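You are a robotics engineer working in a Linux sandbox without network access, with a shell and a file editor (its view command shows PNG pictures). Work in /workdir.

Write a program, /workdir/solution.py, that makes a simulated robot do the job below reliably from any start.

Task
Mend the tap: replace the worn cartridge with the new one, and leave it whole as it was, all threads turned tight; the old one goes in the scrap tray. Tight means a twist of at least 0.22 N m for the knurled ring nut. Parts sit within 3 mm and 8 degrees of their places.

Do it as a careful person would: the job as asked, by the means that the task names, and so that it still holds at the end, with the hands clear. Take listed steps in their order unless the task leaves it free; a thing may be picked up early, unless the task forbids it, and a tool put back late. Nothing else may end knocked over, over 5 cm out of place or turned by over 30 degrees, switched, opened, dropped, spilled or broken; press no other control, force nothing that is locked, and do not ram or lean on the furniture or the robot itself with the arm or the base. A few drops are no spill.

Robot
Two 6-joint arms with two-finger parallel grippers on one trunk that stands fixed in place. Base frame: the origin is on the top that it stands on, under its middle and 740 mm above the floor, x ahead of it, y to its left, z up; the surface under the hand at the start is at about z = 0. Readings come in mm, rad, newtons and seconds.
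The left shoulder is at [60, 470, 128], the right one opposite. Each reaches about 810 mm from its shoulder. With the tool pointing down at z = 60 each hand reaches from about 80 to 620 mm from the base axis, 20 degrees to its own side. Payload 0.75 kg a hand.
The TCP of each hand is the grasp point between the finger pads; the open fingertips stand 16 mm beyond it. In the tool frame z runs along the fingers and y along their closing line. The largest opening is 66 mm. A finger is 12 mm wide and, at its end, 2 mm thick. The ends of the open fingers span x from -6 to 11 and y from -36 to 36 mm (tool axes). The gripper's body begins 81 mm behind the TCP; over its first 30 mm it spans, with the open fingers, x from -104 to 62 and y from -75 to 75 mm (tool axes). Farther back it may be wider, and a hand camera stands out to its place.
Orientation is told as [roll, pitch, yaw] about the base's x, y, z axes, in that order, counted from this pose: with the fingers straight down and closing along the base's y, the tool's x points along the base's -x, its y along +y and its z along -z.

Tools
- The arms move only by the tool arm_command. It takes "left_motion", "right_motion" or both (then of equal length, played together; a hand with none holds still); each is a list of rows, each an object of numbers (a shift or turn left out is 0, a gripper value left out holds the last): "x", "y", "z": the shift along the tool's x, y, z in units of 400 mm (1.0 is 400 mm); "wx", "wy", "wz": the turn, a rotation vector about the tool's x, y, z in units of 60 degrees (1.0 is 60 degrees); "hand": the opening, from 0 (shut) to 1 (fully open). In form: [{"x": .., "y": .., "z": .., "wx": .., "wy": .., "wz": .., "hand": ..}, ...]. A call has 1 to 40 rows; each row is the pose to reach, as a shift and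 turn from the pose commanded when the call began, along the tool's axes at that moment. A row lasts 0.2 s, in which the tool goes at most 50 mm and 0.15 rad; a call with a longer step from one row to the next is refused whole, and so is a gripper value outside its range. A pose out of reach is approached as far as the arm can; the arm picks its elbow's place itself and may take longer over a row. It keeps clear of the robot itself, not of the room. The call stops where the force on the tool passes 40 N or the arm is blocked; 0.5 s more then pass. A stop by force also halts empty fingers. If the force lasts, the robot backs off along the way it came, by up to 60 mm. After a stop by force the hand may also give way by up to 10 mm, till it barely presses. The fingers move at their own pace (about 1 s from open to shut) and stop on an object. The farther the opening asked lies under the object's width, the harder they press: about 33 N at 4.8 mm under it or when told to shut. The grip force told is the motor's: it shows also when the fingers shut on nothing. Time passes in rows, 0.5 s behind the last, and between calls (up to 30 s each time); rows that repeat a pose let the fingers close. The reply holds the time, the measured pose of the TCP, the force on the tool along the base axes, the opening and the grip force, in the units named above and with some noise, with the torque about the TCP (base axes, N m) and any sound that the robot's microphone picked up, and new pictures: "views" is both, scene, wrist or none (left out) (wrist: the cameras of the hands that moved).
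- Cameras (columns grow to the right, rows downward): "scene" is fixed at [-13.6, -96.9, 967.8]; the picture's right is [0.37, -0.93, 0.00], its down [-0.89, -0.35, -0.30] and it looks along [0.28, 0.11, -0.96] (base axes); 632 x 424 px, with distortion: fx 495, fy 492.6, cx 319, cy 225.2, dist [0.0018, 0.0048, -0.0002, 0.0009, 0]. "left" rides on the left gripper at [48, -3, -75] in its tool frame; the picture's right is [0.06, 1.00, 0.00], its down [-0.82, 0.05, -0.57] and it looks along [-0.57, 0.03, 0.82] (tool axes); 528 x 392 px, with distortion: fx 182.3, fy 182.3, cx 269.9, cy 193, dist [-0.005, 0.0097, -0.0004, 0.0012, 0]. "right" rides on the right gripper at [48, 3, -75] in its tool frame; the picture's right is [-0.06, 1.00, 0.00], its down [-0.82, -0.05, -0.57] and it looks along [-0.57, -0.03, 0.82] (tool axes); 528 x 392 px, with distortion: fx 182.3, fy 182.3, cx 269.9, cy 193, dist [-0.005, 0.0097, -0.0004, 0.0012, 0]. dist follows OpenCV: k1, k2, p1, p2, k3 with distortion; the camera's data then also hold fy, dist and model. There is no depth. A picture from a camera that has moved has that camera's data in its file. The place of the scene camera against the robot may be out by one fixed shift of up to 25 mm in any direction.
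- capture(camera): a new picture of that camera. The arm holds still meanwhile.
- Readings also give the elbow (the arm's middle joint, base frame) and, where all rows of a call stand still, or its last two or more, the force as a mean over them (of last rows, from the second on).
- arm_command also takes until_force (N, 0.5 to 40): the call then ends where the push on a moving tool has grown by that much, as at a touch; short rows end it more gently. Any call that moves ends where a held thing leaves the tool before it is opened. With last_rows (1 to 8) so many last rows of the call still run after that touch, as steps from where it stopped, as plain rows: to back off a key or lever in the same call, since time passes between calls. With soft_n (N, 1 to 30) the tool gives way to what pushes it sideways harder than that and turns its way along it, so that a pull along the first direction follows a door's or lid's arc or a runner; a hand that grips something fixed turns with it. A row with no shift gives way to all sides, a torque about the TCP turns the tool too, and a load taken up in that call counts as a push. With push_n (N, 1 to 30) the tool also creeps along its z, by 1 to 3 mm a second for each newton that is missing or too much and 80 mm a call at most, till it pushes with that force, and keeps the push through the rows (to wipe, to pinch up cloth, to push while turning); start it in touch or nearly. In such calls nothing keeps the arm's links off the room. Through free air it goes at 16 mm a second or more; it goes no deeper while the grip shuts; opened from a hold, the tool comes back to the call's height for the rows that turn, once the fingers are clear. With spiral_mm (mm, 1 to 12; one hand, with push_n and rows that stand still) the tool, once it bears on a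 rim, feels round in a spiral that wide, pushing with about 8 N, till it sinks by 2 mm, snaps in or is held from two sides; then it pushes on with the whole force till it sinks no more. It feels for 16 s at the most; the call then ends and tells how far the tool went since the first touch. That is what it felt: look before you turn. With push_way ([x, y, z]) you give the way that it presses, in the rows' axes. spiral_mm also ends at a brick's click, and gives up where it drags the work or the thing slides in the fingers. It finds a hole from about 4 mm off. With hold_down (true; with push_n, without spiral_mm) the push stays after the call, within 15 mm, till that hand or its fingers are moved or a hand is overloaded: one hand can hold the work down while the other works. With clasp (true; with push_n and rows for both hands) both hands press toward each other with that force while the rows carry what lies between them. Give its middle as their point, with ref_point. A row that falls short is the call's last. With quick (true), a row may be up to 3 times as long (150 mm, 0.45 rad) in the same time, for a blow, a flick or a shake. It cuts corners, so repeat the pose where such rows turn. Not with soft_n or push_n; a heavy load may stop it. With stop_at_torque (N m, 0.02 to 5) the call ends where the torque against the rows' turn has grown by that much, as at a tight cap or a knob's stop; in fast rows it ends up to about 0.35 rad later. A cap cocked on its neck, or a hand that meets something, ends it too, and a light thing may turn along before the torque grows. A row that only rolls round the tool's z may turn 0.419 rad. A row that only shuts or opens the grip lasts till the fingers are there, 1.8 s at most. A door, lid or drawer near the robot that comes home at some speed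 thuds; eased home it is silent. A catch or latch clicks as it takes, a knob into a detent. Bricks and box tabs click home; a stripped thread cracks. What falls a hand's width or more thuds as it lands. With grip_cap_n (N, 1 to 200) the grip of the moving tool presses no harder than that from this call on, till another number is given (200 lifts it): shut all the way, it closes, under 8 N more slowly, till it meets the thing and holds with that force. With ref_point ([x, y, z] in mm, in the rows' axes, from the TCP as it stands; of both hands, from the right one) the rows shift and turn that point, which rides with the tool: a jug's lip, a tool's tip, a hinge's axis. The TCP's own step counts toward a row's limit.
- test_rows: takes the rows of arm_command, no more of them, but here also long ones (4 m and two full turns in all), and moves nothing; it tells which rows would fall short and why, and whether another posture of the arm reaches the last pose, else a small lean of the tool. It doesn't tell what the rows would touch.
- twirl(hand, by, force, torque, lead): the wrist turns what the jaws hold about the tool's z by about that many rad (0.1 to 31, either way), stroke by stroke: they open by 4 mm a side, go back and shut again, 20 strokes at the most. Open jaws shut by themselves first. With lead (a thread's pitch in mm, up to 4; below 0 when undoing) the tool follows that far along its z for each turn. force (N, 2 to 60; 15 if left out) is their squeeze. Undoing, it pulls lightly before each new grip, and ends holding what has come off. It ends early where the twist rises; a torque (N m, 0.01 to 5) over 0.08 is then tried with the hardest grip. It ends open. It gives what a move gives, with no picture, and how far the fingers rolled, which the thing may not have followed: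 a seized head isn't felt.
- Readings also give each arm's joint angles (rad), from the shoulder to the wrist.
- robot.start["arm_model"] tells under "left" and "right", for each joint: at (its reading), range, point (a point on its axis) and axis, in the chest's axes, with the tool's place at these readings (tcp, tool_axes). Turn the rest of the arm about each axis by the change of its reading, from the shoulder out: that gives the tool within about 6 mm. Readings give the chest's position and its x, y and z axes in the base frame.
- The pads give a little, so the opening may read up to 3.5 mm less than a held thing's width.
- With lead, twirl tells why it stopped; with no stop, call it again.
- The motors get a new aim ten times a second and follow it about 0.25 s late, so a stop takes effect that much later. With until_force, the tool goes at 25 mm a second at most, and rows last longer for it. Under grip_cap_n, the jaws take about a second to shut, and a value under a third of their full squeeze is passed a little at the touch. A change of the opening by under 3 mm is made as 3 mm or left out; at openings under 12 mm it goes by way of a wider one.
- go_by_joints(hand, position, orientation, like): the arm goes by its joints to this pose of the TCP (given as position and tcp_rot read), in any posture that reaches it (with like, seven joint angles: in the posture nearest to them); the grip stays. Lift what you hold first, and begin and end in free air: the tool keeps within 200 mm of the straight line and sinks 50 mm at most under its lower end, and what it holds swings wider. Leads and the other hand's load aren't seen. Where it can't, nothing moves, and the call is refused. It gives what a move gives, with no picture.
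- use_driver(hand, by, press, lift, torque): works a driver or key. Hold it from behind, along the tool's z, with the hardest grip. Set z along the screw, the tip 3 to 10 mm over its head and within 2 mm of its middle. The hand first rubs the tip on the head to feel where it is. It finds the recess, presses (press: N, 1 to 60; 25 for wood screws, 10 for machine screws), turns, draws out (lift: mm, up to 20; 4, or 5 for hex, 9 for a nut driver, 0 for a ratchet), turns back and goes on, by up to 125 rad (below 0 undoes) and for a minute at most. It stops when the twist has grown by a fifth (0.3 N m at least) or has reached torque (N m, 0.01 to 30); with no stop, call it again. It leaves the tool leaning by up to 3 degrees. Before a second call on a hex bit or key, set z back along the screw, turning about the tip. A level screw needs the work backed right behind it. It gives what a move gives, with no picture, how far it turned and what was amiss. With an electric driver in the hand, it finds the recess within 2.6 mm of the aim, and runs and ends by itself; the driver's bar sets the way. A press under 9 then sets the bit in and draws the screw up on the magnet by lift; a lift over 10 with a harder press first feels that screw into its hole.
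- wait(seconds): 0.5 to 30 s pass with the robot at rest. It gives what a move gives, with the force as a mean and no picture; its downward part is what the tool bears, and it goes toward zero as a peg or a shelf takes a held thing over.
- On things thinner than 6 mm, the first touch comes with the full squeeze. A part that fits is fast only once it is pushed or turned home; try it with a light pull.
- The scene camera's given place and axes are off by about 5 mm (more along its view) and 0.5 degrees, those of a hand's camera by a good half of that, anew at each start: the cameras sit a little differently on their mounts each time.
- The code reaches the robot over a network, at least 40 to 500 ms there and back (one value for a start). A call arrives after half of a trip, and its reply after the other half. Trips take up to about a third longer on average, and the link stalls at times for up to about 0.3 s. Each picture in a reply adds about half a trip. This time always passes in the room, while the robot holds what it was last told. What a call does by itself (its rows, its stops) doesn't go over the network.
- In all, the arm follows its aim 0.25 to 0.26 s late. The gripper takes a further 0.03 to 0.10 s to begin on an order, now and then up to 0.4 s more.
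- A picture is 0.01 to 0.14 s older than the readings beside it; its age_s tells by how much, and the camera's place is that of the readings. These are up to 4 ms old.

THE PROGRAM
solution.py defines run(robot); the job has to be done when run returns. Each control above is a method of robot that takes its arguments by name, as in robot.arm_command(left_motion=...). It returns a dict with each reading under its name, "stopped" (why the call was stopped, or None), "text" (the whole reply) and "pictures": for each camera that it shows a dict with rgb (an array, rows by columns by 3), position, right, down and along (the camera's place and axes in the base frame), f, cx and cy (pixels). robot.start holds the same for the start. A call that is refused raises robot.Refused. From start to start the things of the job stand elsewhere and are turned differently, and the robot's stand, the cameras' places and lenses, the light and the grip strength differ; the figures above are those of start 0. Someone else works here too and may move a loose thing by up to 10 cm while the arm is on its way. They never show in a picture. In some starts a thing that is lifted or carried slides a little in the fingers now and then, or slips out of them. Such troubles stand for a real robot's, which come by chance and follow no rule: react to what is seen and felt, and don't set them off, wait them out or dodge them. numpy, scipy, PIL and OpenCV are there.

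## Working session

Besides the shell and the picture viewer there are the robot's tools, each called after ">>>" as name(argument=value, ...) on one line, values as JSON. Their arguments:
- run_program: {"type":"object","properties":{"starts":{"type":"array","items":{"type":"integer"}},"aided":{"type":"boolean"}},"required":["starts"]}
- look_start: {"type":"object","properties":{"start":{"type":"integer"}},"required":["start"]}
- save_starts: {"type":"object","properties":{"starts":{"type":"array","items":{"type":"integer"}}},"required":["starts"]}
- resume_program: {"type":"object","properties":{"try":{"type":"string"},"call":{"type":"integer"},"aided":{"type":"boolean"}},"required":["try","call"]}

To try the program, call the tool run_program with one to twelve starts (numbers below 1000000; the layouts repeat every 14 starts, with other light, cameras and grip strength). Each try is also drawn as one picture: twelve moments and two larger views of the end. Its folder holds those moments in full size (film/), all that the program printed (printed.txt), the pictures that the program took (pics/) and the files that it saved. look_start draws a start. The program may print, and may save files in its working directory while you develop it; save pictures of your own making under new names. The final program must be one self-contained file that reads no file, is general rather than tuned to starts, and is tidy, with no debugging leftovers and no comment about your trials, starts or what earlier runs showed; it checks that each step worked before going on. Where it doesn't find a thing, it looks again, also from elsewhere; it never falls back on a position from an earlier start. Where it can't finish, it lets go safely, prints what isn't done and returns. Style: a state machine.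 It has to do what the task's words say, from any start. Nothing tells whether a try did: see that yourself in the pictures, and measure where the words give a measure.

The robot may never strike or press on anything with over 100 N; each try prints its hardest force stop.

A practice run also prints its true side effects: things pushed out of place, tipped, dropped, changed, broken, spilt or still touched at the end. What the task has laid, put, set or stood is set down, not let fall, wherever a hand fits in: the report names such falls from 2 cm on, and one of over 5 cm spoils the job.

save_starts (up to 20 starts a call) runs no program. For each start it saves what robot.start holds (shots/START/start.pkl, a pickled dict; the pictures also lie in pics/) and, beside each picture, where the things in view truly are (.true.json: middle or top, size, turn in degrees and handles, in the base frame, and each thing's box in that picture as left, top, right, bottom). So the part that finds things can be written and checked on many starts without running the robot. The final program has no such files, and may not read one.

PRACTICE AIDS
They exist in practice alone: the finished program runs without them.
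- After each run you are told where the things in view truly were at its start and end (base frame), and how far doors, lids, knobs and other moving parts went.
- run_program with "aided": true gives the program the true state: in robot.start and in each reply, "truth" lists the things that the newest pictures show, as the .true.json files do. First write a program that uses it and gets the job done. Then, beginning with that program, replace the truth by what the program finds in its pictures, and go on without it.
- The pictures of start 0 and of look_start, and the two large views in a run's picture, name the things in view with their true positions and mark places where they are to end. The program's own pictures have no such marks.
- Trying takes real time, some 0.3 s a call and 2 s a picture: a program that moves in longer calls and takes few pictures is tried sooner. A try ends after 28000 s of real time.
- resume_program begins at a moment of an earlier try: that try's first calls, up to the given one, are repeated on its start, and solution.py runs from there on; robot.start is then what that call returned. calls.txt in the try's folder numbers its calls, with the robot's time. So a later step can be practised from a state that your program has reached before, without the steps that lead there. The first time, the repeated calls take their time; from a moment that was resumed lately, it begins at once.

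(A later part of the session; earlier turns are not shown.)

View /workdir/v/shroud_yaw.png

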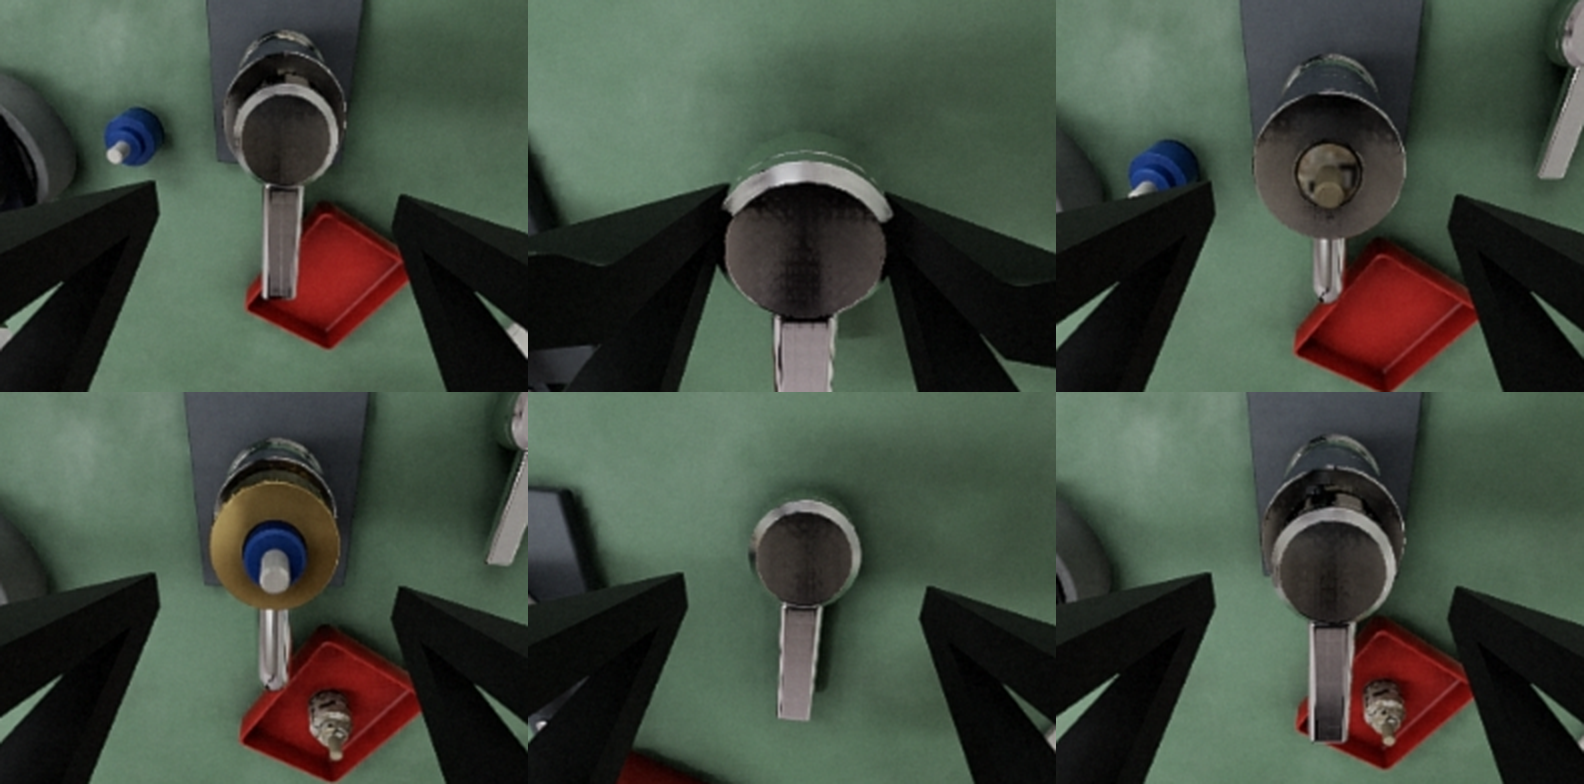

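>>> run_program(starts=[130,131,132,133,134,135,136,137,138,139,140,141])

```text
start 130: the program ran to its end; ended at 553 s after 305 calls; force stops 0; side effects: none; picture: runs/046_start130/film.png
truly, at the start (base frame, mm): new cartridge middle [277.0, -227.0, 31.0], turned -170.0 degrees; chrome shroud middle [215.0, -50.0, 99.0], turned -90.0 degrees; tap lever middle [215.0, -82.0, 137.0], turned -90.0 degrees; scrap tray top [225.0, -400.0, 4.0], turned -90.0 degrees; scrap tray middle [225.0, -400.0, 15.0], turned -90.0 degrees
truly, at the end (base frame, mm): chrome shroud middle [215.0, -50.0, 99.0], turned -90.0 degrees; tap lever middle [215.0, -82.0, 137.0], turned -90.0 degrees; worn cartridge middle [224.0, -403.0, 35.0], turned -91.0 degrees; scrap tray top [225.0, -400.0, 4.0], turned -90.0 degrees; scrap tray middle [225.0, -400.0, 15.0], turned -90.0 degrees
     0 s  survey 
    53 s  take_stock 
    73 s  choose 
    73 s  take_off lever
    83 s  lift_off lever
    87 s  deliver lever
    87 s  park lever
   101 s  choose lever
   101 s  take_off shroud
   109 s  lift_off shroud
   119 s  deliver shroud
   119 s  park shroud
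   134 s  choose shroud
   134 s  unscrew ring nut
   192 s  lift_off ring nut
   198 s  deliver ring nut
   198 s  park ring nut
   212 s  choose ring nut
   212 s  take_off worn cartridge
   228 s  lift_off worn cartridge
   234 s  deliver worn cartridge
   234 s  scrap worn cartridge
   251 s  choose worn cartridge
   251 s  check_tray worn cartridge
   252 s  choose worn cartridge
   252 s  fetch new cartridge
   273 s  deliver new cartridge
   273 s  put_on new cartridge
   302 s  choose new cartridge
   302 s  check_seat new cartridge
    it sits -0.1 mm over its seat
   304 s  choose new cartridge
   304 s  fetch ring nut
   318 s  deliver ring nut
   318 s  put_on ring nut
   360 s  choose ring nut
   360 s  tighten ring nut
    the ring nut took a twist of 0.50 N m
   461 s  choose ring nut
   461 s  fetch shroud
   473 s  deliver shroud
   473 s  put_on shroud
   503 s  choose shroud
   503 s  check_seat shroud
    it sits -0.2 mm over its seat and has snapped in
   505 s  choose shroud
   505 s  fetch lever
   517 s  deliver lever
   517 s  put_on lever
   542 s  choose lever
   542 s  check_seat lever
    it sits -0.0 mm over its seat and has snapped in
   544 s  choose lever
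The tap is mended.

start 131: the program ran to its end; ended at 556 s after 303 calls; force stops 0; side effects: none; picture: runs/046_start131/film.png
truly, at the start (base frame, mm): new cartridge middle [305.0, 24.0, 31.0], turned 59.0 degrees; chrome shroud middle [215.0, -50.0, 99.0], turned -90.0 degrees; tap lever middle [215.0, -82.0, 137.0], turned -90.0 degrees; scrap tray top [225.0, -400.0, 4.0], turned -90.0 degrees; scrap tray middle [225.0, -400.0, 15.0], turned -90.0 degrees; mixer tap leaflet middle [471.0, -168.0, 133.0], turned -89.0 degrees
truly, at the end (base frame, mm): new cartridge middle [215.0, -49.0, 109.0], turned -68.0 degrees; chrome shroud middle [215.0, -50.0, 99.0], turned -90.0 degrees; tap lever middle [214.0, -81.0, 137.0], turned -92.0 degrees; worn cartridge middle [220.0, -400.0, 35.0], turned 1.0 degrees; scrap tray top [225.0, -400.0, 4.0], turned -90.0 degrees; scrap tray middle [225.0, -400.0, 15.0], turned -90.0 degrees; mixer tap leaflet middle [471.0, -168.0, 133.0], turned -89.0 degrees
     0 s  survey 
    53 s  take_stock 
    72 s  choose 
    72 s  take_off lever
    80 s  lift_off lever
    84 s  deliver lever
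    84 s  park lever
    98 s  choose lever
    98 s  take_off shroud
   107 s  lift_off shroud
   116 s  deliver shroud
   116 s  park shroud
   130 s  choose shroud
   130 s  unscrew ring nut
   191 s  lift_off ring nut
   196 s  deliver ring nut
   196 s  park ring nut
   215 s  choose ring nut
   215 s  take_off worn cartridge
   228 s  lift_off worn cartridge
   233 s  deliver worn cartridge
   233 s  scrap worn cartridge
   250 s  choose worn cartridge
   250 s  check_tray worn cartridge
   250 s  choose worn cartridge
   250 s  fetch new cartridge
   277 s  deliver new cartridge
   277 s  put_on new cartridge
   304 s  choose new cartridge
   304 s  check_seat new cartridge
    it sits -2.1 mm over its seat
   306 s  choose new cartridge
   306 s  fetch ring nut
   320 s  deliver ring nut
   320 s  put_on ring nut
   366 s  choose ring nut
   366 s  tighten ring nut
    the ring nut took a twist of 0.51 N m
   465 s  choose ring nut
   465 s  fetch shroud
   476 s  deliver shroud
   476 s  put_on shroud
   507 s  choose shroud
   507 s  check_seat shroud
    it sits 2.3 mm over its seat and has snapped in
   509 s  choose shroud
   509 s  fetch lever
   522 s  deliver lever
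   522 s  put_on lever
   544 s  choose lever
   544 s  check_seat lever
    it sits -0.2 mm over its seat and has snapped in
   546 s  choose lever
The tap is mended.

start 132: the program ran to its end; ended at 705 s after 366 calls; force stops 0; side effects: none; picture: runs/046_start132/film.png
truly, at the start (base frame, mm): new cartridge middle [175.0, -190.0, 31.0], turned -55.0 degrees; chrome shroud middle [215.0, -50.0, 99.0], turned -90.0 degrees; tap lever middle [215.0, -82.0, 137.0], turned -90.0 degrees; scrap tray top [225.0, -400.0, 4.0], turned -90.0 degrees; scrap tray middle [225.0, -400.0, 15.0], turned -90.0 degrees; mixer tap leaflet middle [484.0, -307.0, 133.0], turned -87.0 degrees
truly, at the end (base frame, mm): new cartridge middle [215.0, -49.0, 109.0], turned -166.0 degrees; chrome shroud middle [215.0, -50.0, 99.0], turned -94.0 degrees; tap lever middle [213.0, -81.0, 137.0], turned -94.0 degrees; worn cartridge middle [227.0, -398.0, 35.0], turned 0.0 degrees; scrap tray top [225.0, -400.0, 4.0], turned -90.0 degrees; scrap tray middle [225.0, -400.0, 15.0], turned -90.0 degrees; mixer tap leaflet middle [484.0, -307.0, 133.0], turned -87.0 degrees
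     0 s  survey 
    55 s  take_stock 
    75 s  choose 
    75 s  take_off lever
    84 s  lift_off lever
    88 s  deliver lever
    88 s  park lever
   104 s  choose lever
   104 s  take_off shroud
   115 s  lift_off shroud
   124 s  deliver shroud
   124 s  park shroud
   149 s  choose shroud
   149 s  unscrew ring nut
   222 s  lift_off ring nut
   228 s  deliver ring nut
   228 s  park ring nut
   242 s  choose ring nut
   242 s  take_off worn cartridge
   260 s  lift_off worn cartridge
   265 s  deliver worn cartridge
   265 s  scrap worn cartridge
   286 s  choose worn cartridge
   286 s  check_tray worn cartridge
   287 s  choose worn cartridge
   287 s  fetch new cartridge
   311 s  deliver new cartridge
   311 s  put_on new cartridge
   339 s  choose new cartridge
   339 s  check_seat new cartridge
    it sits 0.0 mm over its seat
   341 s  choose new cartridge
   341 s  fetch ring nut
   370 s  deliver ring nut
   370 s  put_on ring nut
   417 s  choose ring nut
   417 s  tighten ring nut
    the ring nut took a twist of 0.49 N m
   541 s  choose ring nut
   541 s  fetch shroud
   565 s  deliver shroud
   565 s  put_on shroud
   607 s  choose shroud
   607 s  check_seat shroud
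    it sits 2.2 mm over its seat
   609 s  push_home shroud
   628 s  check_seat shroud
    it sits 1.3 mm over its seat and has snapped in
   630 s  choose shroud
   630 s  fetch lever
   642 s  deliver lever
   642 s  put_on lever
   670 s  choose lever
   670 s  check_seat lever
    it sits 0.2 mm over its seat
   672 s  push_home lever
   692 s  check_seat lever
    it sits -0.2 mm over its seat and has snapped in
   695 s  choose lever
The tap is mended.

start 133: the program ran to its end; ended at 778 s after 359 calls; force stops 1, the hardest at 40 N; side effects: none; picture: runs/046_start133/film.png
truly, at the start (base frame, mm): new cartridge middle [209.0, -262.0, 31.0], turned 65.0 degrees; chrome shroud middle [215.0, -50.0, 99.0], turned -90.0 degrees; tap lever middle [215.0, -82.0, 137.0], turned -90.0 degrees; scrap tray top [225.0, -400.0, 4.0], turned -90.0 degrees; scrap tray middle [225.0, -400.0, 15.0], turned -90.0 degrees; mixer tap leaflet middle [536.0, -167.0, 133.0], turned -90.0 degrees
truly, at the end (base frame, mm): chrome shroud middle [215.0, -50.0, 99.0], turned -94.0 degrees; tap lever middle [214.0, -81.0, 137.0], turned -92.0 degrees; worn cartridge middle [223.0, -401.0, 35.0], turned -30.0 degrees; scrap tray top [225.0, -400.0, 4.0], turned -90.0 degrees; scrap tray middle [225.0, -400.0, 15.0], turned -90.0 degrees; mixer tap leaflet middle [536.0, -167.0, 133.0], turned -90.0 degrees
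     0 s  survey 
    55 s  take_stock 
    74 s  choose 
    74 s  take_off lever
    82 s  lift_off lever
    88 s  deliver lever
    88 s  park lever
   104 s  choose lever
   104 s  take_off shroud
   114 s  lift_off shroud
   124 s  deliver shroud
   124 s  park shroud
   150 s  choose shroud
   150 s  unscrew ring nut
   228 s  lift_off ring nut
   235 s  deliver ring nut
   235 s  park ring nut
   252 s  choose ring nut
   252 s  take_off worn cartridge
   271 s  lift_off worn cartridge
Setback: the right arm stopped in row 2 (right hand): the force on the tool passed its limit at 40 N (the readings are from after the stop); the commanded pose is now the measured one
   281 s  recover worn cartridge
   285 s  choose worn cartridge
   285 s  take_off worn cartridge
   343 s  lift_off worn cartridge
   346 s  deliver worn cartridge
   346 s  scrap worn cartridge
   366 s  choose worn cartridge
   366 s  check_tray worn cartridge
   367 s  choose worn cartridge
   367 s  fetch new cartridge
   389 s  deliver new cartridge
   389 s  put_on new cartridge
   419 s  choose new cartridge
   419 s  check_seat new cartridge
    it sits -0.8 mm over its seat
   445 s  choose new cartridge
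   445 s  fetch ring nut
   480 s  deliver ring nut
   480 s  put_on ring nut
   530 s  choose ring nut
   530 s  tighten ring nut
    the ring nut took a twist of 0.45 N m
   660 s  choose ring nut
   660 s  fetch shroud
   683 s  deliver shroud
   683 s  put_on shroud
   725 s  choose shroud
   725 s  check_seat shroud
    it sits -1.0 mm over its seat and has snapped in
   728 s  choose shroud
   728 s  fetch lever
   740 s  deliver lever
   740 s  put_on lever
   766 s  choose lever
   766 s  check_seat lever
    it sits 0.5 mm over its seat and has snapped in
   769 s  choose lever
The tap is mended.

start 134: the program ran to its end; ended at 665 s after 365 calls; force stops 0; side effects: none; picture: runs/046_start134/film.png
truly, at the start (base frame, mm): new cartridge middle [83.0, -106.0, 31.0], turned 94.0 degrees; chrome shroud middle [215.0, 50.0, 99.0], turned -90.0 degrees; tap lever middle [215.0, 18.0, 137.0], turned -90.0 degrees; scrap tray top [225.0, -300.0, 4.0], turned -90.0 degrees; mixer tap leaflet middle [453.0, -174.0, 133.0], turned -97.0 degrees; scrap tray middle [225.0, -300.0, 15.0], turned -90.0 degrees
truly, at the end (base frame, mm): chrome shroud middle [215.0, 50.0, 99.0], turned -93.0 degrees; tap lever middle [215.0, 18.0, 137.0], turned -91.0 degrees; worn cartridge middle [225.0, -299.0, 35.0], turned 99.0 degrees; scrap tray top [225.0, -300.0, 4.0], turned -90.0 degrees; scrap tray middle [225.0, -300.0, 15.0], turned -90.0 degrees; mixer tap leaflet middle [453.0, -174.0, 133.0], turned -97.0 degrees
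     0 s  survey 
    44 s  take_stock 
    58 s  choose 
    58 s  take_off lever
    64 s  lift_off lever
    69 s  deliver lever
    69 s  park lever
    83 s  choose lever
    83 s  take_off shroud
    92 s  lift_off shroud
   101 s  deliver shroud
   101 s  park shroud
   115 s  choose shroud
   115 s  unscrew ring nut
   177 s  lift_off ring nut
   181 s  deliver ring nut
   181 s  park ring nut
   196 s  choose ring nut
   196 s  take_off worn cartridge
   210 s  lift_off worn cartridge
   215 s  deliver worn cartridge
   215 s  park worn cartridge
   240 s  choose worn cartridge
   240 s  search worn cartridge
   272 s  choose worn cartridge
   272 s  fetch worn cartridge
   321 s  deliver worn cartridge
   321 s  scrap worn cartridge
   337 s  choose worn cartridge
   337 s  check_tray worn cartridge
   338 s  choose worn cartridge
   338 s  fetch new cartridge
   361 s  deliver new cartridge
   361 s  park new cartridge
   374 s  choose new cartridge
   374 s  fetch new cartridge
   390 s  deliver new cartridge
   390 s  put_on new cartridge
   415 s  choose new cartridge
   415 s  check_seat new cartridge
    it sits -0.6 mm over its seat
   417 s  choose new cartridge
   417 s  fetch ring nut
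   428 s  deliver ring nut
   428 s  put_on ring nut
   464 s  choose ring nut
   464 s  tighten ring nut
    the ring nut took a twist of 0.48 N m
   568 s  choose ring nut
   568 s  fetch shroud
   579 s  deliver shroud
   579 s  put_on shroud
   618 s  choose shroud
   618 s  check_seat shroud
    it sits -2.1 mm over its seat and has snapped in
   620 s  choose shroud
   620 s  fetch lever
   631 s  deliver lever
   631 s  put_on lever
   658 s  choose lever
   658 s  check_seat lever
    it sits -0.3 mm over its seat and has snapped in
   660 s  choose lever
The tap is mended.

start 135: the program ran to its end; ended at 714 s after 409 calls; force stops 0; side effects: none; picture: runs/046_start135/film.png
truly, at the start (base frame, mm): new cartridge middle [194.0, -82.0, 31.0], turned 82.0 degrees; chrome shroud middle [215.0, 50.0, 99.0], turned -90.0 degrees; tap lever middle [215.0, 18.0, 137.0], turned -90.0 degrees; scrap tray top [225.0, -300.0, 4.0], turned -90.0 degrees; mixer tap leaflet middle [417.0, -116.0, 133.0], turned -84.0 degrees; scrap tray middle [225.0, -300.0, 15.0], turned -90.0 degrees
truly, at the end (base frame, mm): chrome shroud middle [215.0, 50.0, 99.0], turned -91.0 degrees; tap lever middle [215.0, 18.0, 137.0], turned -91.0 degrees; worn cartridge middle [221.0, -299.0, 35.0], turned -103.0 degrees; scrap tray top [225.0, -300.0, 4.0], turned -90.0 degrees; scrap tray middle [225.0, -300.0, 15.0], turned -90.0 degrees; mixer tap leaflet middle [417.0, -116.0, 133.0], turned -84.0 degrees
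     0 s  survey 
    43 s  take_stock 
    56 s  choose 
    56 s  take_off lever
    64 s  lift_off lever
    68 s  deliver lever
    68 s  park lever
    82 s  choose lever
    82 s  take_off shroud
    90 s  lift_off shroud
   100 s  deliver shroud
   100 s  park shroud
   114 s  choose shroud
   114 s  unscrew ring nut
   176 s  lift_off ring nut
   182 s  deliver ring nut
   182 s  park ring nut
   196 s  choose ring nut
   196 s  take_off worn cartridge
   209 s  lift_off worn cartridge
Setback: the worn cartridge slipped in the fingers
   213 s  recover worn cartridge
   215 s  park worn cartridge
   229 s  choose worn cartridge
   229 s  fetch worn cartridge
   244 s  deliver worn cartridge
   244 s  scrap worn cartridge
Setback: the worn cartridge slipped in the fingers
   248 s  recover worn cartridge
   249 s  park worn cartridge
   263 s  choose worn cartridge
   263 s  fetch worn cartridge
   272 s  deliver worn cartridge
   272 s  scrap worn cartridge
   285 s  choose worn cartridge
   285 s  check_tray worn cartridge
   286 s  choose worn cartridge
   286 s  fetch new cartridge
   328 s  deliver new cartridge
   328 s  park new cartridge
   347 s  choose new cartridge
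   347 s  fetch new cartridge
   358 s  deliver new cartridge
   358 s  put_on new cartridge
   381 s  choose new cartridge
   381 s  check_seat new cartridge
    it sits 5.4 mm over its seat
   402 s  take_off new cartridge
   458 s  lift_off new cartridge
   461 s  deliver new cartridge
   461 s  put_on new cartridge
   482 s  choose new cartridge
   482 s  check_seat new cartridge
    it sits -0.1 mm over its seat
   484 s  choose new cartridge
   484 s  fetch ring nut
   495 s  deliver ring nut
   495 s  put_on ring nut
   532 s  choose ring nut
   532 s  tighten ring nut
    the ring nut took a twist of 0.47 N m
   631 s  choose ring nut
   631 s  fetch shroud
   641 s  deliver shroud
   641 s  put_on shroud
   669 s  choose shroud
   669 s  check_seat shroud
    it sits -0.1 mm over its seat and has snapped in
   671 s  choose shroud
   671 s  fetch lever
   682 s  deliver lever
   682 s  put_on lever
   707 s  choose lever
   707 s  check_seat lever
    it sits -0.2 mm over its seat and has snapped in
   709 s  choose lever
The tap is mended.

start 136: the program ran to its end; ended at 600 s after 293 calls; force stops 0; side effects: none; picture: runs/046_start136/film.png
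truly, at the start (base frame, mm): new cartridge middle [184.0, -189.0, 31.0], turned -120.0 degrees; chrome shroud middle [215.0, -50.0, 99.0], turned -90.0 degrees; tap lever middle [215.0, -82.0, 137.0], turned -90.0 degrees; scrap tray top [225.0, -400.0, 4.0], turned -90.0 degrees; scrap tray middle [225.0, -400.0, 15.0], turned -90.0 degrees
truly, at the end (base frame, mm): new cartridge middle [215.0, -50.0, 109.0], turned 118.0 degrees; chrome shroud middle [215.0, -50.0, 99.0], turned -91.0 degrees; tap lever middle [214.0, -81.0, 137.0], turned -92.0 degrees; worn cartridge middle [223.0, -399.0, 35.0], turned -91.0 degrees; scrap tray top [225.0, -400.0, 4.0], turned -90.0 degrees; scrap tray middle [225.0, -400.0, 15.0], turned -90.0 degrees
     0 s  survey 
    57 s  take_stock 
    76 s  choose 
    76 s  take_off lever
    86 s  lift_off lever
    90 s  deliver lever
    90 s  park lever
   107 s  choose lever
   107 s  take_off shroud
   118 s  lift_off shroud
   128 s  deliver shroud
   128 s  park shroud
   143 s  choose shroud
   143 s  unscrew ring nut
   209 s  lift_off ring nut
   216 s  deliver ring nut
   216 s  park ring nut
   241 s  choose ring nut
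   241 s  take_off worn cartridge
   252 s  lift_off worn cartridge
   258 s  deliver worn cartridge
   258 s  scrap worn cartridge
   277 s  choose worn cartridge
   277 s  check_tray worn cartridge
   278 s  choose worn cartridge
   278 s  fetch new cartridge
   303 s  deliver new cartridge
   303 s  put_on new cartridge
   334 s  choose new cartridge
   334 s  check_seat new cartridge
    it sits 0.5 mm over its seat
   336 s  choose new cartridge
   336 s  fetch ring nut
   353 s  deliver ring nut
   353 s  put_on ring nut
   400 s  choose ring nut
   400 s  tighten ring nut
    the ring nut took a twist of 0.47 N m
   497 s  choose ring nut
   497 s  fetch shroud
   510 s  deliver shroud
   510 s  put_on shroud
   543 s  choose shroud
   543 s  check_seat shroud
    it sits 0.8 mm over its seat and has snapped in
   546 s  choose shroud
   546 s  fetch lever
   558 s  deliver lever
   558 s  put_on lever
   588 s  choose lever
   588 s  check_seat lever
    it sits 0.0 mm over its seat and has snapped in
   590 s  choose lever
The tap is mended.

start 137: the program ran to its end; ended at 645 s after 335 calls; force stops 0; side effects: none; picture: runs/046_start137/film.png
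truly, at the start (base frame, mm): new cartridge middle [251.0, -192.0, 31.0], turned 149.0 degrees; chrome shroud middle [215.0, -50.0, 99.0], turned -90.0 degrees; tap lever middle [215.0, -82.0, 137.0], turned -90.0 degrees; scrap tray top [225.0, -400.0, 4.0], turned -90.0 degrees; scrap tray middle [225.0, -400.0, 15.0], turned -90.0 degrees; mixer tap leaflet middle [510.0, -324.0, 133.0], turned -86.0 degrees
truly, at the end (base frame, mm): new cartridge middle [215.0, -50.0, 109.0], turned 118.0 degrees; chrome shroud middle [215.0, -50.0, 99.0], turned 175.0 degrees; tap lever middle [215.0, -82.0, 137.0], turned -90.0 degrees; worn cartridge middle [225.0, -399.0, 35.0], turned -30.0 degrees; scrap tray top [225.0, -400.0, 4.0], turned -90.0 degrees; scrap tray middle [225.0, -400.0, 15.0], turned -90.0 degrees; mixer tap leaflet middle [510.0, -324.0, 133.0], turned -86.0 degrees
     0 s  survey 
    52 s  take_stock 
    71 s  choose 
    71 s  take_off lever
    78 s  lift_off lever
    83 s  deliver lever
    83 s  park lever
    97 s  choose lever
    97 s  take_off shroud
   108 s  lift_off shroud
   117 s  deliver shroud
   117 s  park shroud
   131 s  choose shroud
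   131 s  unscrew ring nut
   196 s  lift_off ring nut
   202 s  deliver ring nut
   202 s  park ring nut
   226 s  choose ring nut
   226 s  take_off worn cartridge
   235 s  lift_off worn cartridge
   240 s  deliver worn cartridge
   240 s  scrap worn cartridge
   257 s  choose worn cartridge
   257 s  check_tray worn cartridge
   258 s  choose worn cartridge
   258 s  fetch new cartridge
   281 s  deliver new cartridge
   281 s  put_on new cartridge
   305 s  choose new cartridge
   305 s  check_seat new cartridge
    it sits -0.6 mm over its seat
   330 s  choose new cartridge
   330 s  fetch ring nut
   356 s  deliver ring nut
   356 s  put_on ring nut
   393 s  choose ring nut
   393 s  tighten ring nut
    the ring nut took a twist of 0.53 N m
   492 s  choose ring nut
   492 s  fetch shroud
   496 s  missing shroud
Setback: the shroud is not where it was
   496 s  recover shroud
   500 s  choose shroud
   500 s  search shroud
   542 s  choose shroud
   542 s  fetch shroud
   568 s  deliver shroud
   568 s  put_on shroud
   596 s  choose shroud
   596 s  check_seat shroud
    it sits -0.3 mm over its seat and has snapped in
   598 s  choose shroud
   598 s  fetch lever
   610 s  deliver lever
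   610 s  put_on lever
   633 s  choose lever
   633 s  check_seat lever
    it sits 0.2 mm over its seat and has snapped in
   636 s  choose lever
The tap is mended.

start 138: the program ran to its end; ended at 552 s after 310 calls; force stops 0; side effects: none; picture: runs/046_start138/film.png
truly, at the start (base frame, mm): new cartridge middle [342.0, 87.0, 31.0], turned 135.0 degrees; chrome shroud middle [215.0, 50.0, 99.0], turned -90.0 degrees; tap lever middle [215.0, 18.0, 137.0], turned -90.0 degrees; scrap tray top [225.0, -300.0, 4.0], turned -90.0 degrees; mixer tap leaflet middle [503.0, -182.0, 133.0], turned -94.0 degrees; scrap tray middle [225.0, -300.0, 15.0], turned -90.0 degrees
truly, at the end (base frame, mm): chrome shroud middle [215.0, 50.0, 99.0], turned -179.0 degrees; tap lever middle [215.0, 18.0, 137.0], turned -90.0 degrees; worn cartridge middle [224.0, -302.0, 35.0], turned -149.0 degrees; scrap tray top [225.0, -300.0, 4.0], turned -90.0 degrees; scrap tray middle [225.0, -300.0, 15.0], turned -90.0 degrees; mixer tap leaflet middle [503.0, -182.0, 133.0], turned -94.0 degrees
     0 s  survey 
    44 s  take_stock 
    58 s  choose 
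    58 s  take_off lever
    66 s  lift_off lever
    70 s  deliver lever
    70 s  park lever
    84 s  choose lever
    84 s  take_off shroud
    94 s  lift_off shroud
   103 s  deliver shroud
   103 s  park shroud
   117 s  choose shroud
   117 s  unscrew ring nut
   179 s  lift_off ring nut
   184 s  deliver ring nut
   184 s  park ring nut
   198 s  choose ring nut
   198 s  take_off worn cartridge
   211 s  lift_off worn cartridge
   216 s  deliver worn cartridge
   216 s  park worn cartridge
   229 s  choose worn cartridge
   229 s  fetch worn cartridge
   245 s  deliver worn cartridge
   245 s  scrap worn cartridge
   260 s  choose worn cartridge
   260 s  check_tray worn cartridge
   261 s  choose worn cartridge
   261 s  fetch new cartridge
   288 s  deliver new cartridge
   288 s  put_on new cartridge
   312 s  choose new cartridge
   312 s  check_seat new cartridge
    it sits 0.5 mm over its seat
   314 s  choose new cartridge
   314 s  fetch ring nut
   325 s  deliver ring nut
   325 s  put_on ring nut
   363 s  choose ring nut
   363 s  tighten ring nut
    the ring nut took a twist of 0.43 N m
   458 s  choose ring nut
   458 s  fetch shroud
   476 s  deliver shroud
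   476 s  put_on shroud
   505 s  choose shroud
   505 s  check_seat shroud
    it sits -0.2 mm over its seat and has snapped in
   507 s  choose shroud
   507 s  fetch lever
   518 s  deliver lever
   518 s  put_on lever
   545 s  choose lever
   545 s  check_seat lever
    it sits -0.0 mm over its seat and has snapped in
   547 s  choose lever
The tap is mended.

start 139: the program ran to its end; ended at 508 s after 197 calls; force stops 0; side effects: mixer worn was dropped, not set down; picture: runs/046_start139/film.png
truly, at the start (base frame, mm): new cartridge middle [173.0, -229.0, 31.0], turned -159.0 degrees; chrome shroud middle [215.0, -50.0, 99.0], turned -90.0 degrees; tap lever middle [215.0, -82.0, 137.0], turned -90.0 degrees; scrap tray top [311.0, -206.0, 4.0], turned 159.0 degrees; scrap tray middle [311.0, -206.0, 15.0], turned 159.0 degrees
truly, at the end (base frame, mm): new cartridge middle [173.0, -252.0, 31.0], turned -158.0 degrees; knurled ring nut middle [129.0, 70.0, 14.0], turned -19.0 degrees; chrome shroud middle [368.0, -76.0, 21.0], turned -91.0 degrees; tap lever middle [101.0, -202.0, 13.0], turned -86.0 degrees; worn cartridge middle [126.0, -194.0, 24.0], turned -64.0 degrees; scrap tray top [311.0, -206.0, 4.0], turned 159.0 degrees; scrap tray middle [311.0, -206.0, 15.0], turned 159.0 degrees
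     0 s  survey 
    55 s  take_stock 
    75 s  choose 
    75 s  take_off lever
    82 s  lift_off lever
    87 s  deliver lever
    87 s  park lever
   101 s  choose lever
   101 s  take_off shroud
   111 s  lift_off shroud
   121 s  deliver shroud
   121 s  park shroud
   136 s  choose shroud
   136 s  unscrew ring nut
   202 s  lift_off ring nut
   209 s  deliver ring nut
   209 s  park ring nut
   225 s  choose ring nut
   225 s  take_off worn cartridge
   243 s  lift_off worn cartridge
Setback: the worn cartridge slipped in the fingers
   249 s  recover worn cartridge
   251 s  park worn cartridge
   272 s  choose worn cartridge
   272 s  search worn cartridge
   292 s  choose worn cartridge
   292 s  fetch worn cartridge
   333 s  deliver worn cartridge
   333 s  scrap worn cartridge
Setback: the worn cartridge slipped in the fingers
   339 s  recover worn cartridge
   342 s  choose worn cartridge
   342 s  take_off worn cartridge
   370 s  missing worn cartridge
Setback: the worn cartridge is not where it was
   370 s  recover worn cartridge
   399 s  choose worn cartridge
   399 s  search worn cartridge
   474 s  choose worn cartridge
   474 s  fetch worn cartridge
Setback: no hand can get at the worn cartridge
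   484 s  recover worn cartridge
   489 s  choose worn cartridge
   489 s  fetch worn cartridge
Setback: no hand can get at the worn cartridge
   489 s  recover worn cartridge
   492 s  choose worn cartridge
   492 s  fetch worn cartridge
Setback: no hand can get at the worn cartridge
   492 s  recover worn cartridge
   495 s  choose worn cartridge
   495 s  fetch worn cartridge
Setback: no hand can get at the worn cartridge
   495 s  recover worn cartridge
   499 s  choose worn cartridge
   499 s  fetch worn cartridge
Setback: no hand can get at the worn cartridge
Not done: these are not in their places: worn cartridge, new cartridge, ring nut, shroud, lever.

start 140: the program ran to its end; ended at 757 s after 379 calls; force stops 0; side effects: none; picture: runs/046_start140/film.png
truly, at the start (base frame, mm): new cartridge middle [325.0, 1.0, 31.0], turned 120.0 degrees; chrome shroud middle [215.0, 50.0, 99.0], turned -90.0 degrees; tap lever middle [215.0, 18.0, 137.0], turned -90.0 degrees; scrap tray top [212.0, -259.0, 4.0], turned -172.0 degrees; scrap tray middle [212.0, -259.0, 15.0], turned -172.0 degrees; mixer tap leaflet middle [569.0, -110.0, 133.0], turned -110.0 degrees
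truly, at the end (base frame, mm): chrome shroud middle [215.0, 50.0, 99.0], turned -92.0 degrees; tap lever middle [214.0, 18.0, 137.0], turned -92.0 degrees; worn cartridge middle [215.0, -261.0, 35.0], turned -99.0 degrees; scrap tray top [212.0, -259.0, 4.0], turned -172.0 degrees; scrap tray middle [212.0, -259.0, 15.0], turned -172.0 degrees
     0 s  survey 
    45 s  take_stock 
    59 s  choose 
    59 s  take_off lever
    66 s  lift_off lever
    70 s  deliver lever
    70 s  park lever
    85 s  choose lever
    85 s  take_off shroud
    94 s  lift_off shroud
   104 s  deliver shroud
   104 s  park shroud
   120 s  choose shroud
   120 s  unscrew ring nut
   185 s  lift_off ring nut
   190 s  deliver ring nut
   190 s  park ring nut
   204 s  choose ring nut
   204 s  take_off worn cartridge
   217 s  lift_off worn cartridge
   222 s  deliver worn cartridge
   222 s  park worn cartridge
   235 s  choose worn cartridge
   235 s  fetch worn cartridge
   244 s  missing worn cartridge
Setback: the worn cartridge is not where it was
   244 s  recover worn cartridge
   249 s  choose worn cartridge
   249 s  search worn cartridge
   268 s  choose worn cartridge
   268 s  fetch worn cartridge
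   307 s  deliver worn cartridge
   307 s  scrap worn cartridge
   328 s  choose worn cartridge
   328 s  fetch worn cartridge
Setback: the worn cartridge is not seen clearly
   360 s  recover worn cartridge
   363 s  choose worn cartridge
   363 s  fetch worn cartridge
   398 s  deliver worn cartridge
   398 s  scrap worn cartridge
   413 s  choose worn cartridge
   413 s  fetch worn cartridge
Setback: the fingers did not close on the worn cartridge
   426 s  doubt worn cartridge
   426 s  recover worn cartridge
   428 s  choose worn cartridge
   428 s  search worn cartridge
   447 s  choose worn cartridge
   447 s  check_tray worn cartridge
   478 s  choose worn cartridge
   478 s  fetch new cartridge
   503 s  deliver new cartridge
   503 s  put_on new cartridge
   527 s  choose new cartridge
   527 s  check_seat new cartridge
    it sits -0.3 mm over its seat
   529 s  choose new cartridge
   529 s  fetch ring nut
   541 s  deliver ring nut
   541 s  put_on ring nut
   577 s  choose ring nut
   577 s  tighten ring nut
    the ring nut took a twist of 0.44 N m
   672 s  choose ring nut
   672 s  fetch shroud
   682 s  deliver shroud
   682 s  put_on shroud
   710 s  choose shroud
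   710 s  check_seat shroud
    it sits -0.6 mm over its seat and has snapped in
   713 s  choose shroud
   713 s  fetch lever
   724 s  deliver lever
   724 s  put_on lever
   750 s  choose lever
   750 s  check_seat lever
    it sits 0.1 mm over its seat and has snapped in
   752 s  choose lever
The tap is mended.

start 141: the program ran to its end; ended at 549 s after 319 calls; force stops 1, the hardest at 42 N; side effects: none; picture: runs/046_start141/film.png
truly, at the start (base frame, mm): new cartridge middle [130.0, -47.0, 31.0], turned 175.0 degrees; chrome shroud middle [165.0, 100.0, 99.0], turned -90.0 degrees; tap lever middle [165.0, 68.0, 137.0], turned -90.0 degrees; mixer tap leaflet middle [412.0, -135.0, 133.0], turned -75.0 degrees; scrap tray middle [122.0, -197.0, 15.0], turned -130.0 degrees
truly, at the end (base frame, mm): chrome shroud middle [165.0, 100.0, 99.0], turned -91.0 degrees; tap lever middle [165.0, 68.0, 137.0], turned -90.0 degrees; worn cartridge middle [126.0, -197.0, 35.0], turned 179.0 degrees; scrap tray top [122.0, -197.0, 4.0], turned -130.0 degrees; scrap tray middle [122.0, -197.0, 15.0], turned -130.0 degrees; mixer tap leaflet middle [412.0, -135.0, 133.0], turned -75.0 degrees
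     0 s  survey 
    45 s  take_stock 
    59 s  choose 
    59 s  take_off lever
    66 s  lift_off lever
    69 s  deliver lever
    69 s  park lever
    83 s  choose lever
    83 s  take_off shroud
    92 s  lift_off shroud
   101 s  deliver shroud
   101 s  park shroud
   115 s  choose shroud
   115 s  unscrew ring nut
   179 s  lift_off ring nut
   185 s  deliver ring nut
   185 s  park ring nut
   197 s  choose ring nut
   197 s  take_off worn cartridge
   210 s  lift_off worn cartridge
   214 s  deliver worn cartridge
   214 s  park worn cartridge
   229 s  choose worn cartridge
   229 s  fetch worn cartridge
   246 s  deliver worn cartridge
   246 s  scrap worn cartridge
   260 s  choose worn cartridge
   260 s  check_tray worn cartridge
   261 s  choose worn cartridge
   261 s  fetch new cartridge
   289 s  deliver new cartridge
   289 s  put_on new cartridge
   310 s  choose new cartridge
   310 s  check_seat new cartridge
    it sits 1.6 mm over its seat
   312 s  push_home new cartridge
Setback: the left arm stopped in row 4 (left hand): the force on the tool passed its limit at 42 N (the readings are from after the stop); the commanded pose is now the measured one
   327 s  recover new cartridge
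   330 s  choose new cartridge
   330 s  check_seat new cartridge
    it sits -0.1 mm over its seat
   331 s  choose new cartridge
   331 s  fetch ring nut
   342 s  deliver ring nut
   342 s  put_on ring nut
   376 s  choose ring nut
   376 s  tighten ring nut
    the ring nut took a twist of 0.44 N m
   470 s  choose ring nut
   470 s  fetch shroud
   481 s  deliver shroud
   481 s  put_on shroud
   507 s  choose shroud
   507 s  check_seat shroud
    it sits 0.1 mm over its seat and has snapped in
   509 s  choose shroud
   509 s  fetch lever
   520 s  deliver lever
   520 s  put_on lever
   544 s  choose lever
   544 s  check_seat lever
    it sits 0.2 mm over its seat and has snapped in
   545 s  choose lever
The tap is mended.
```

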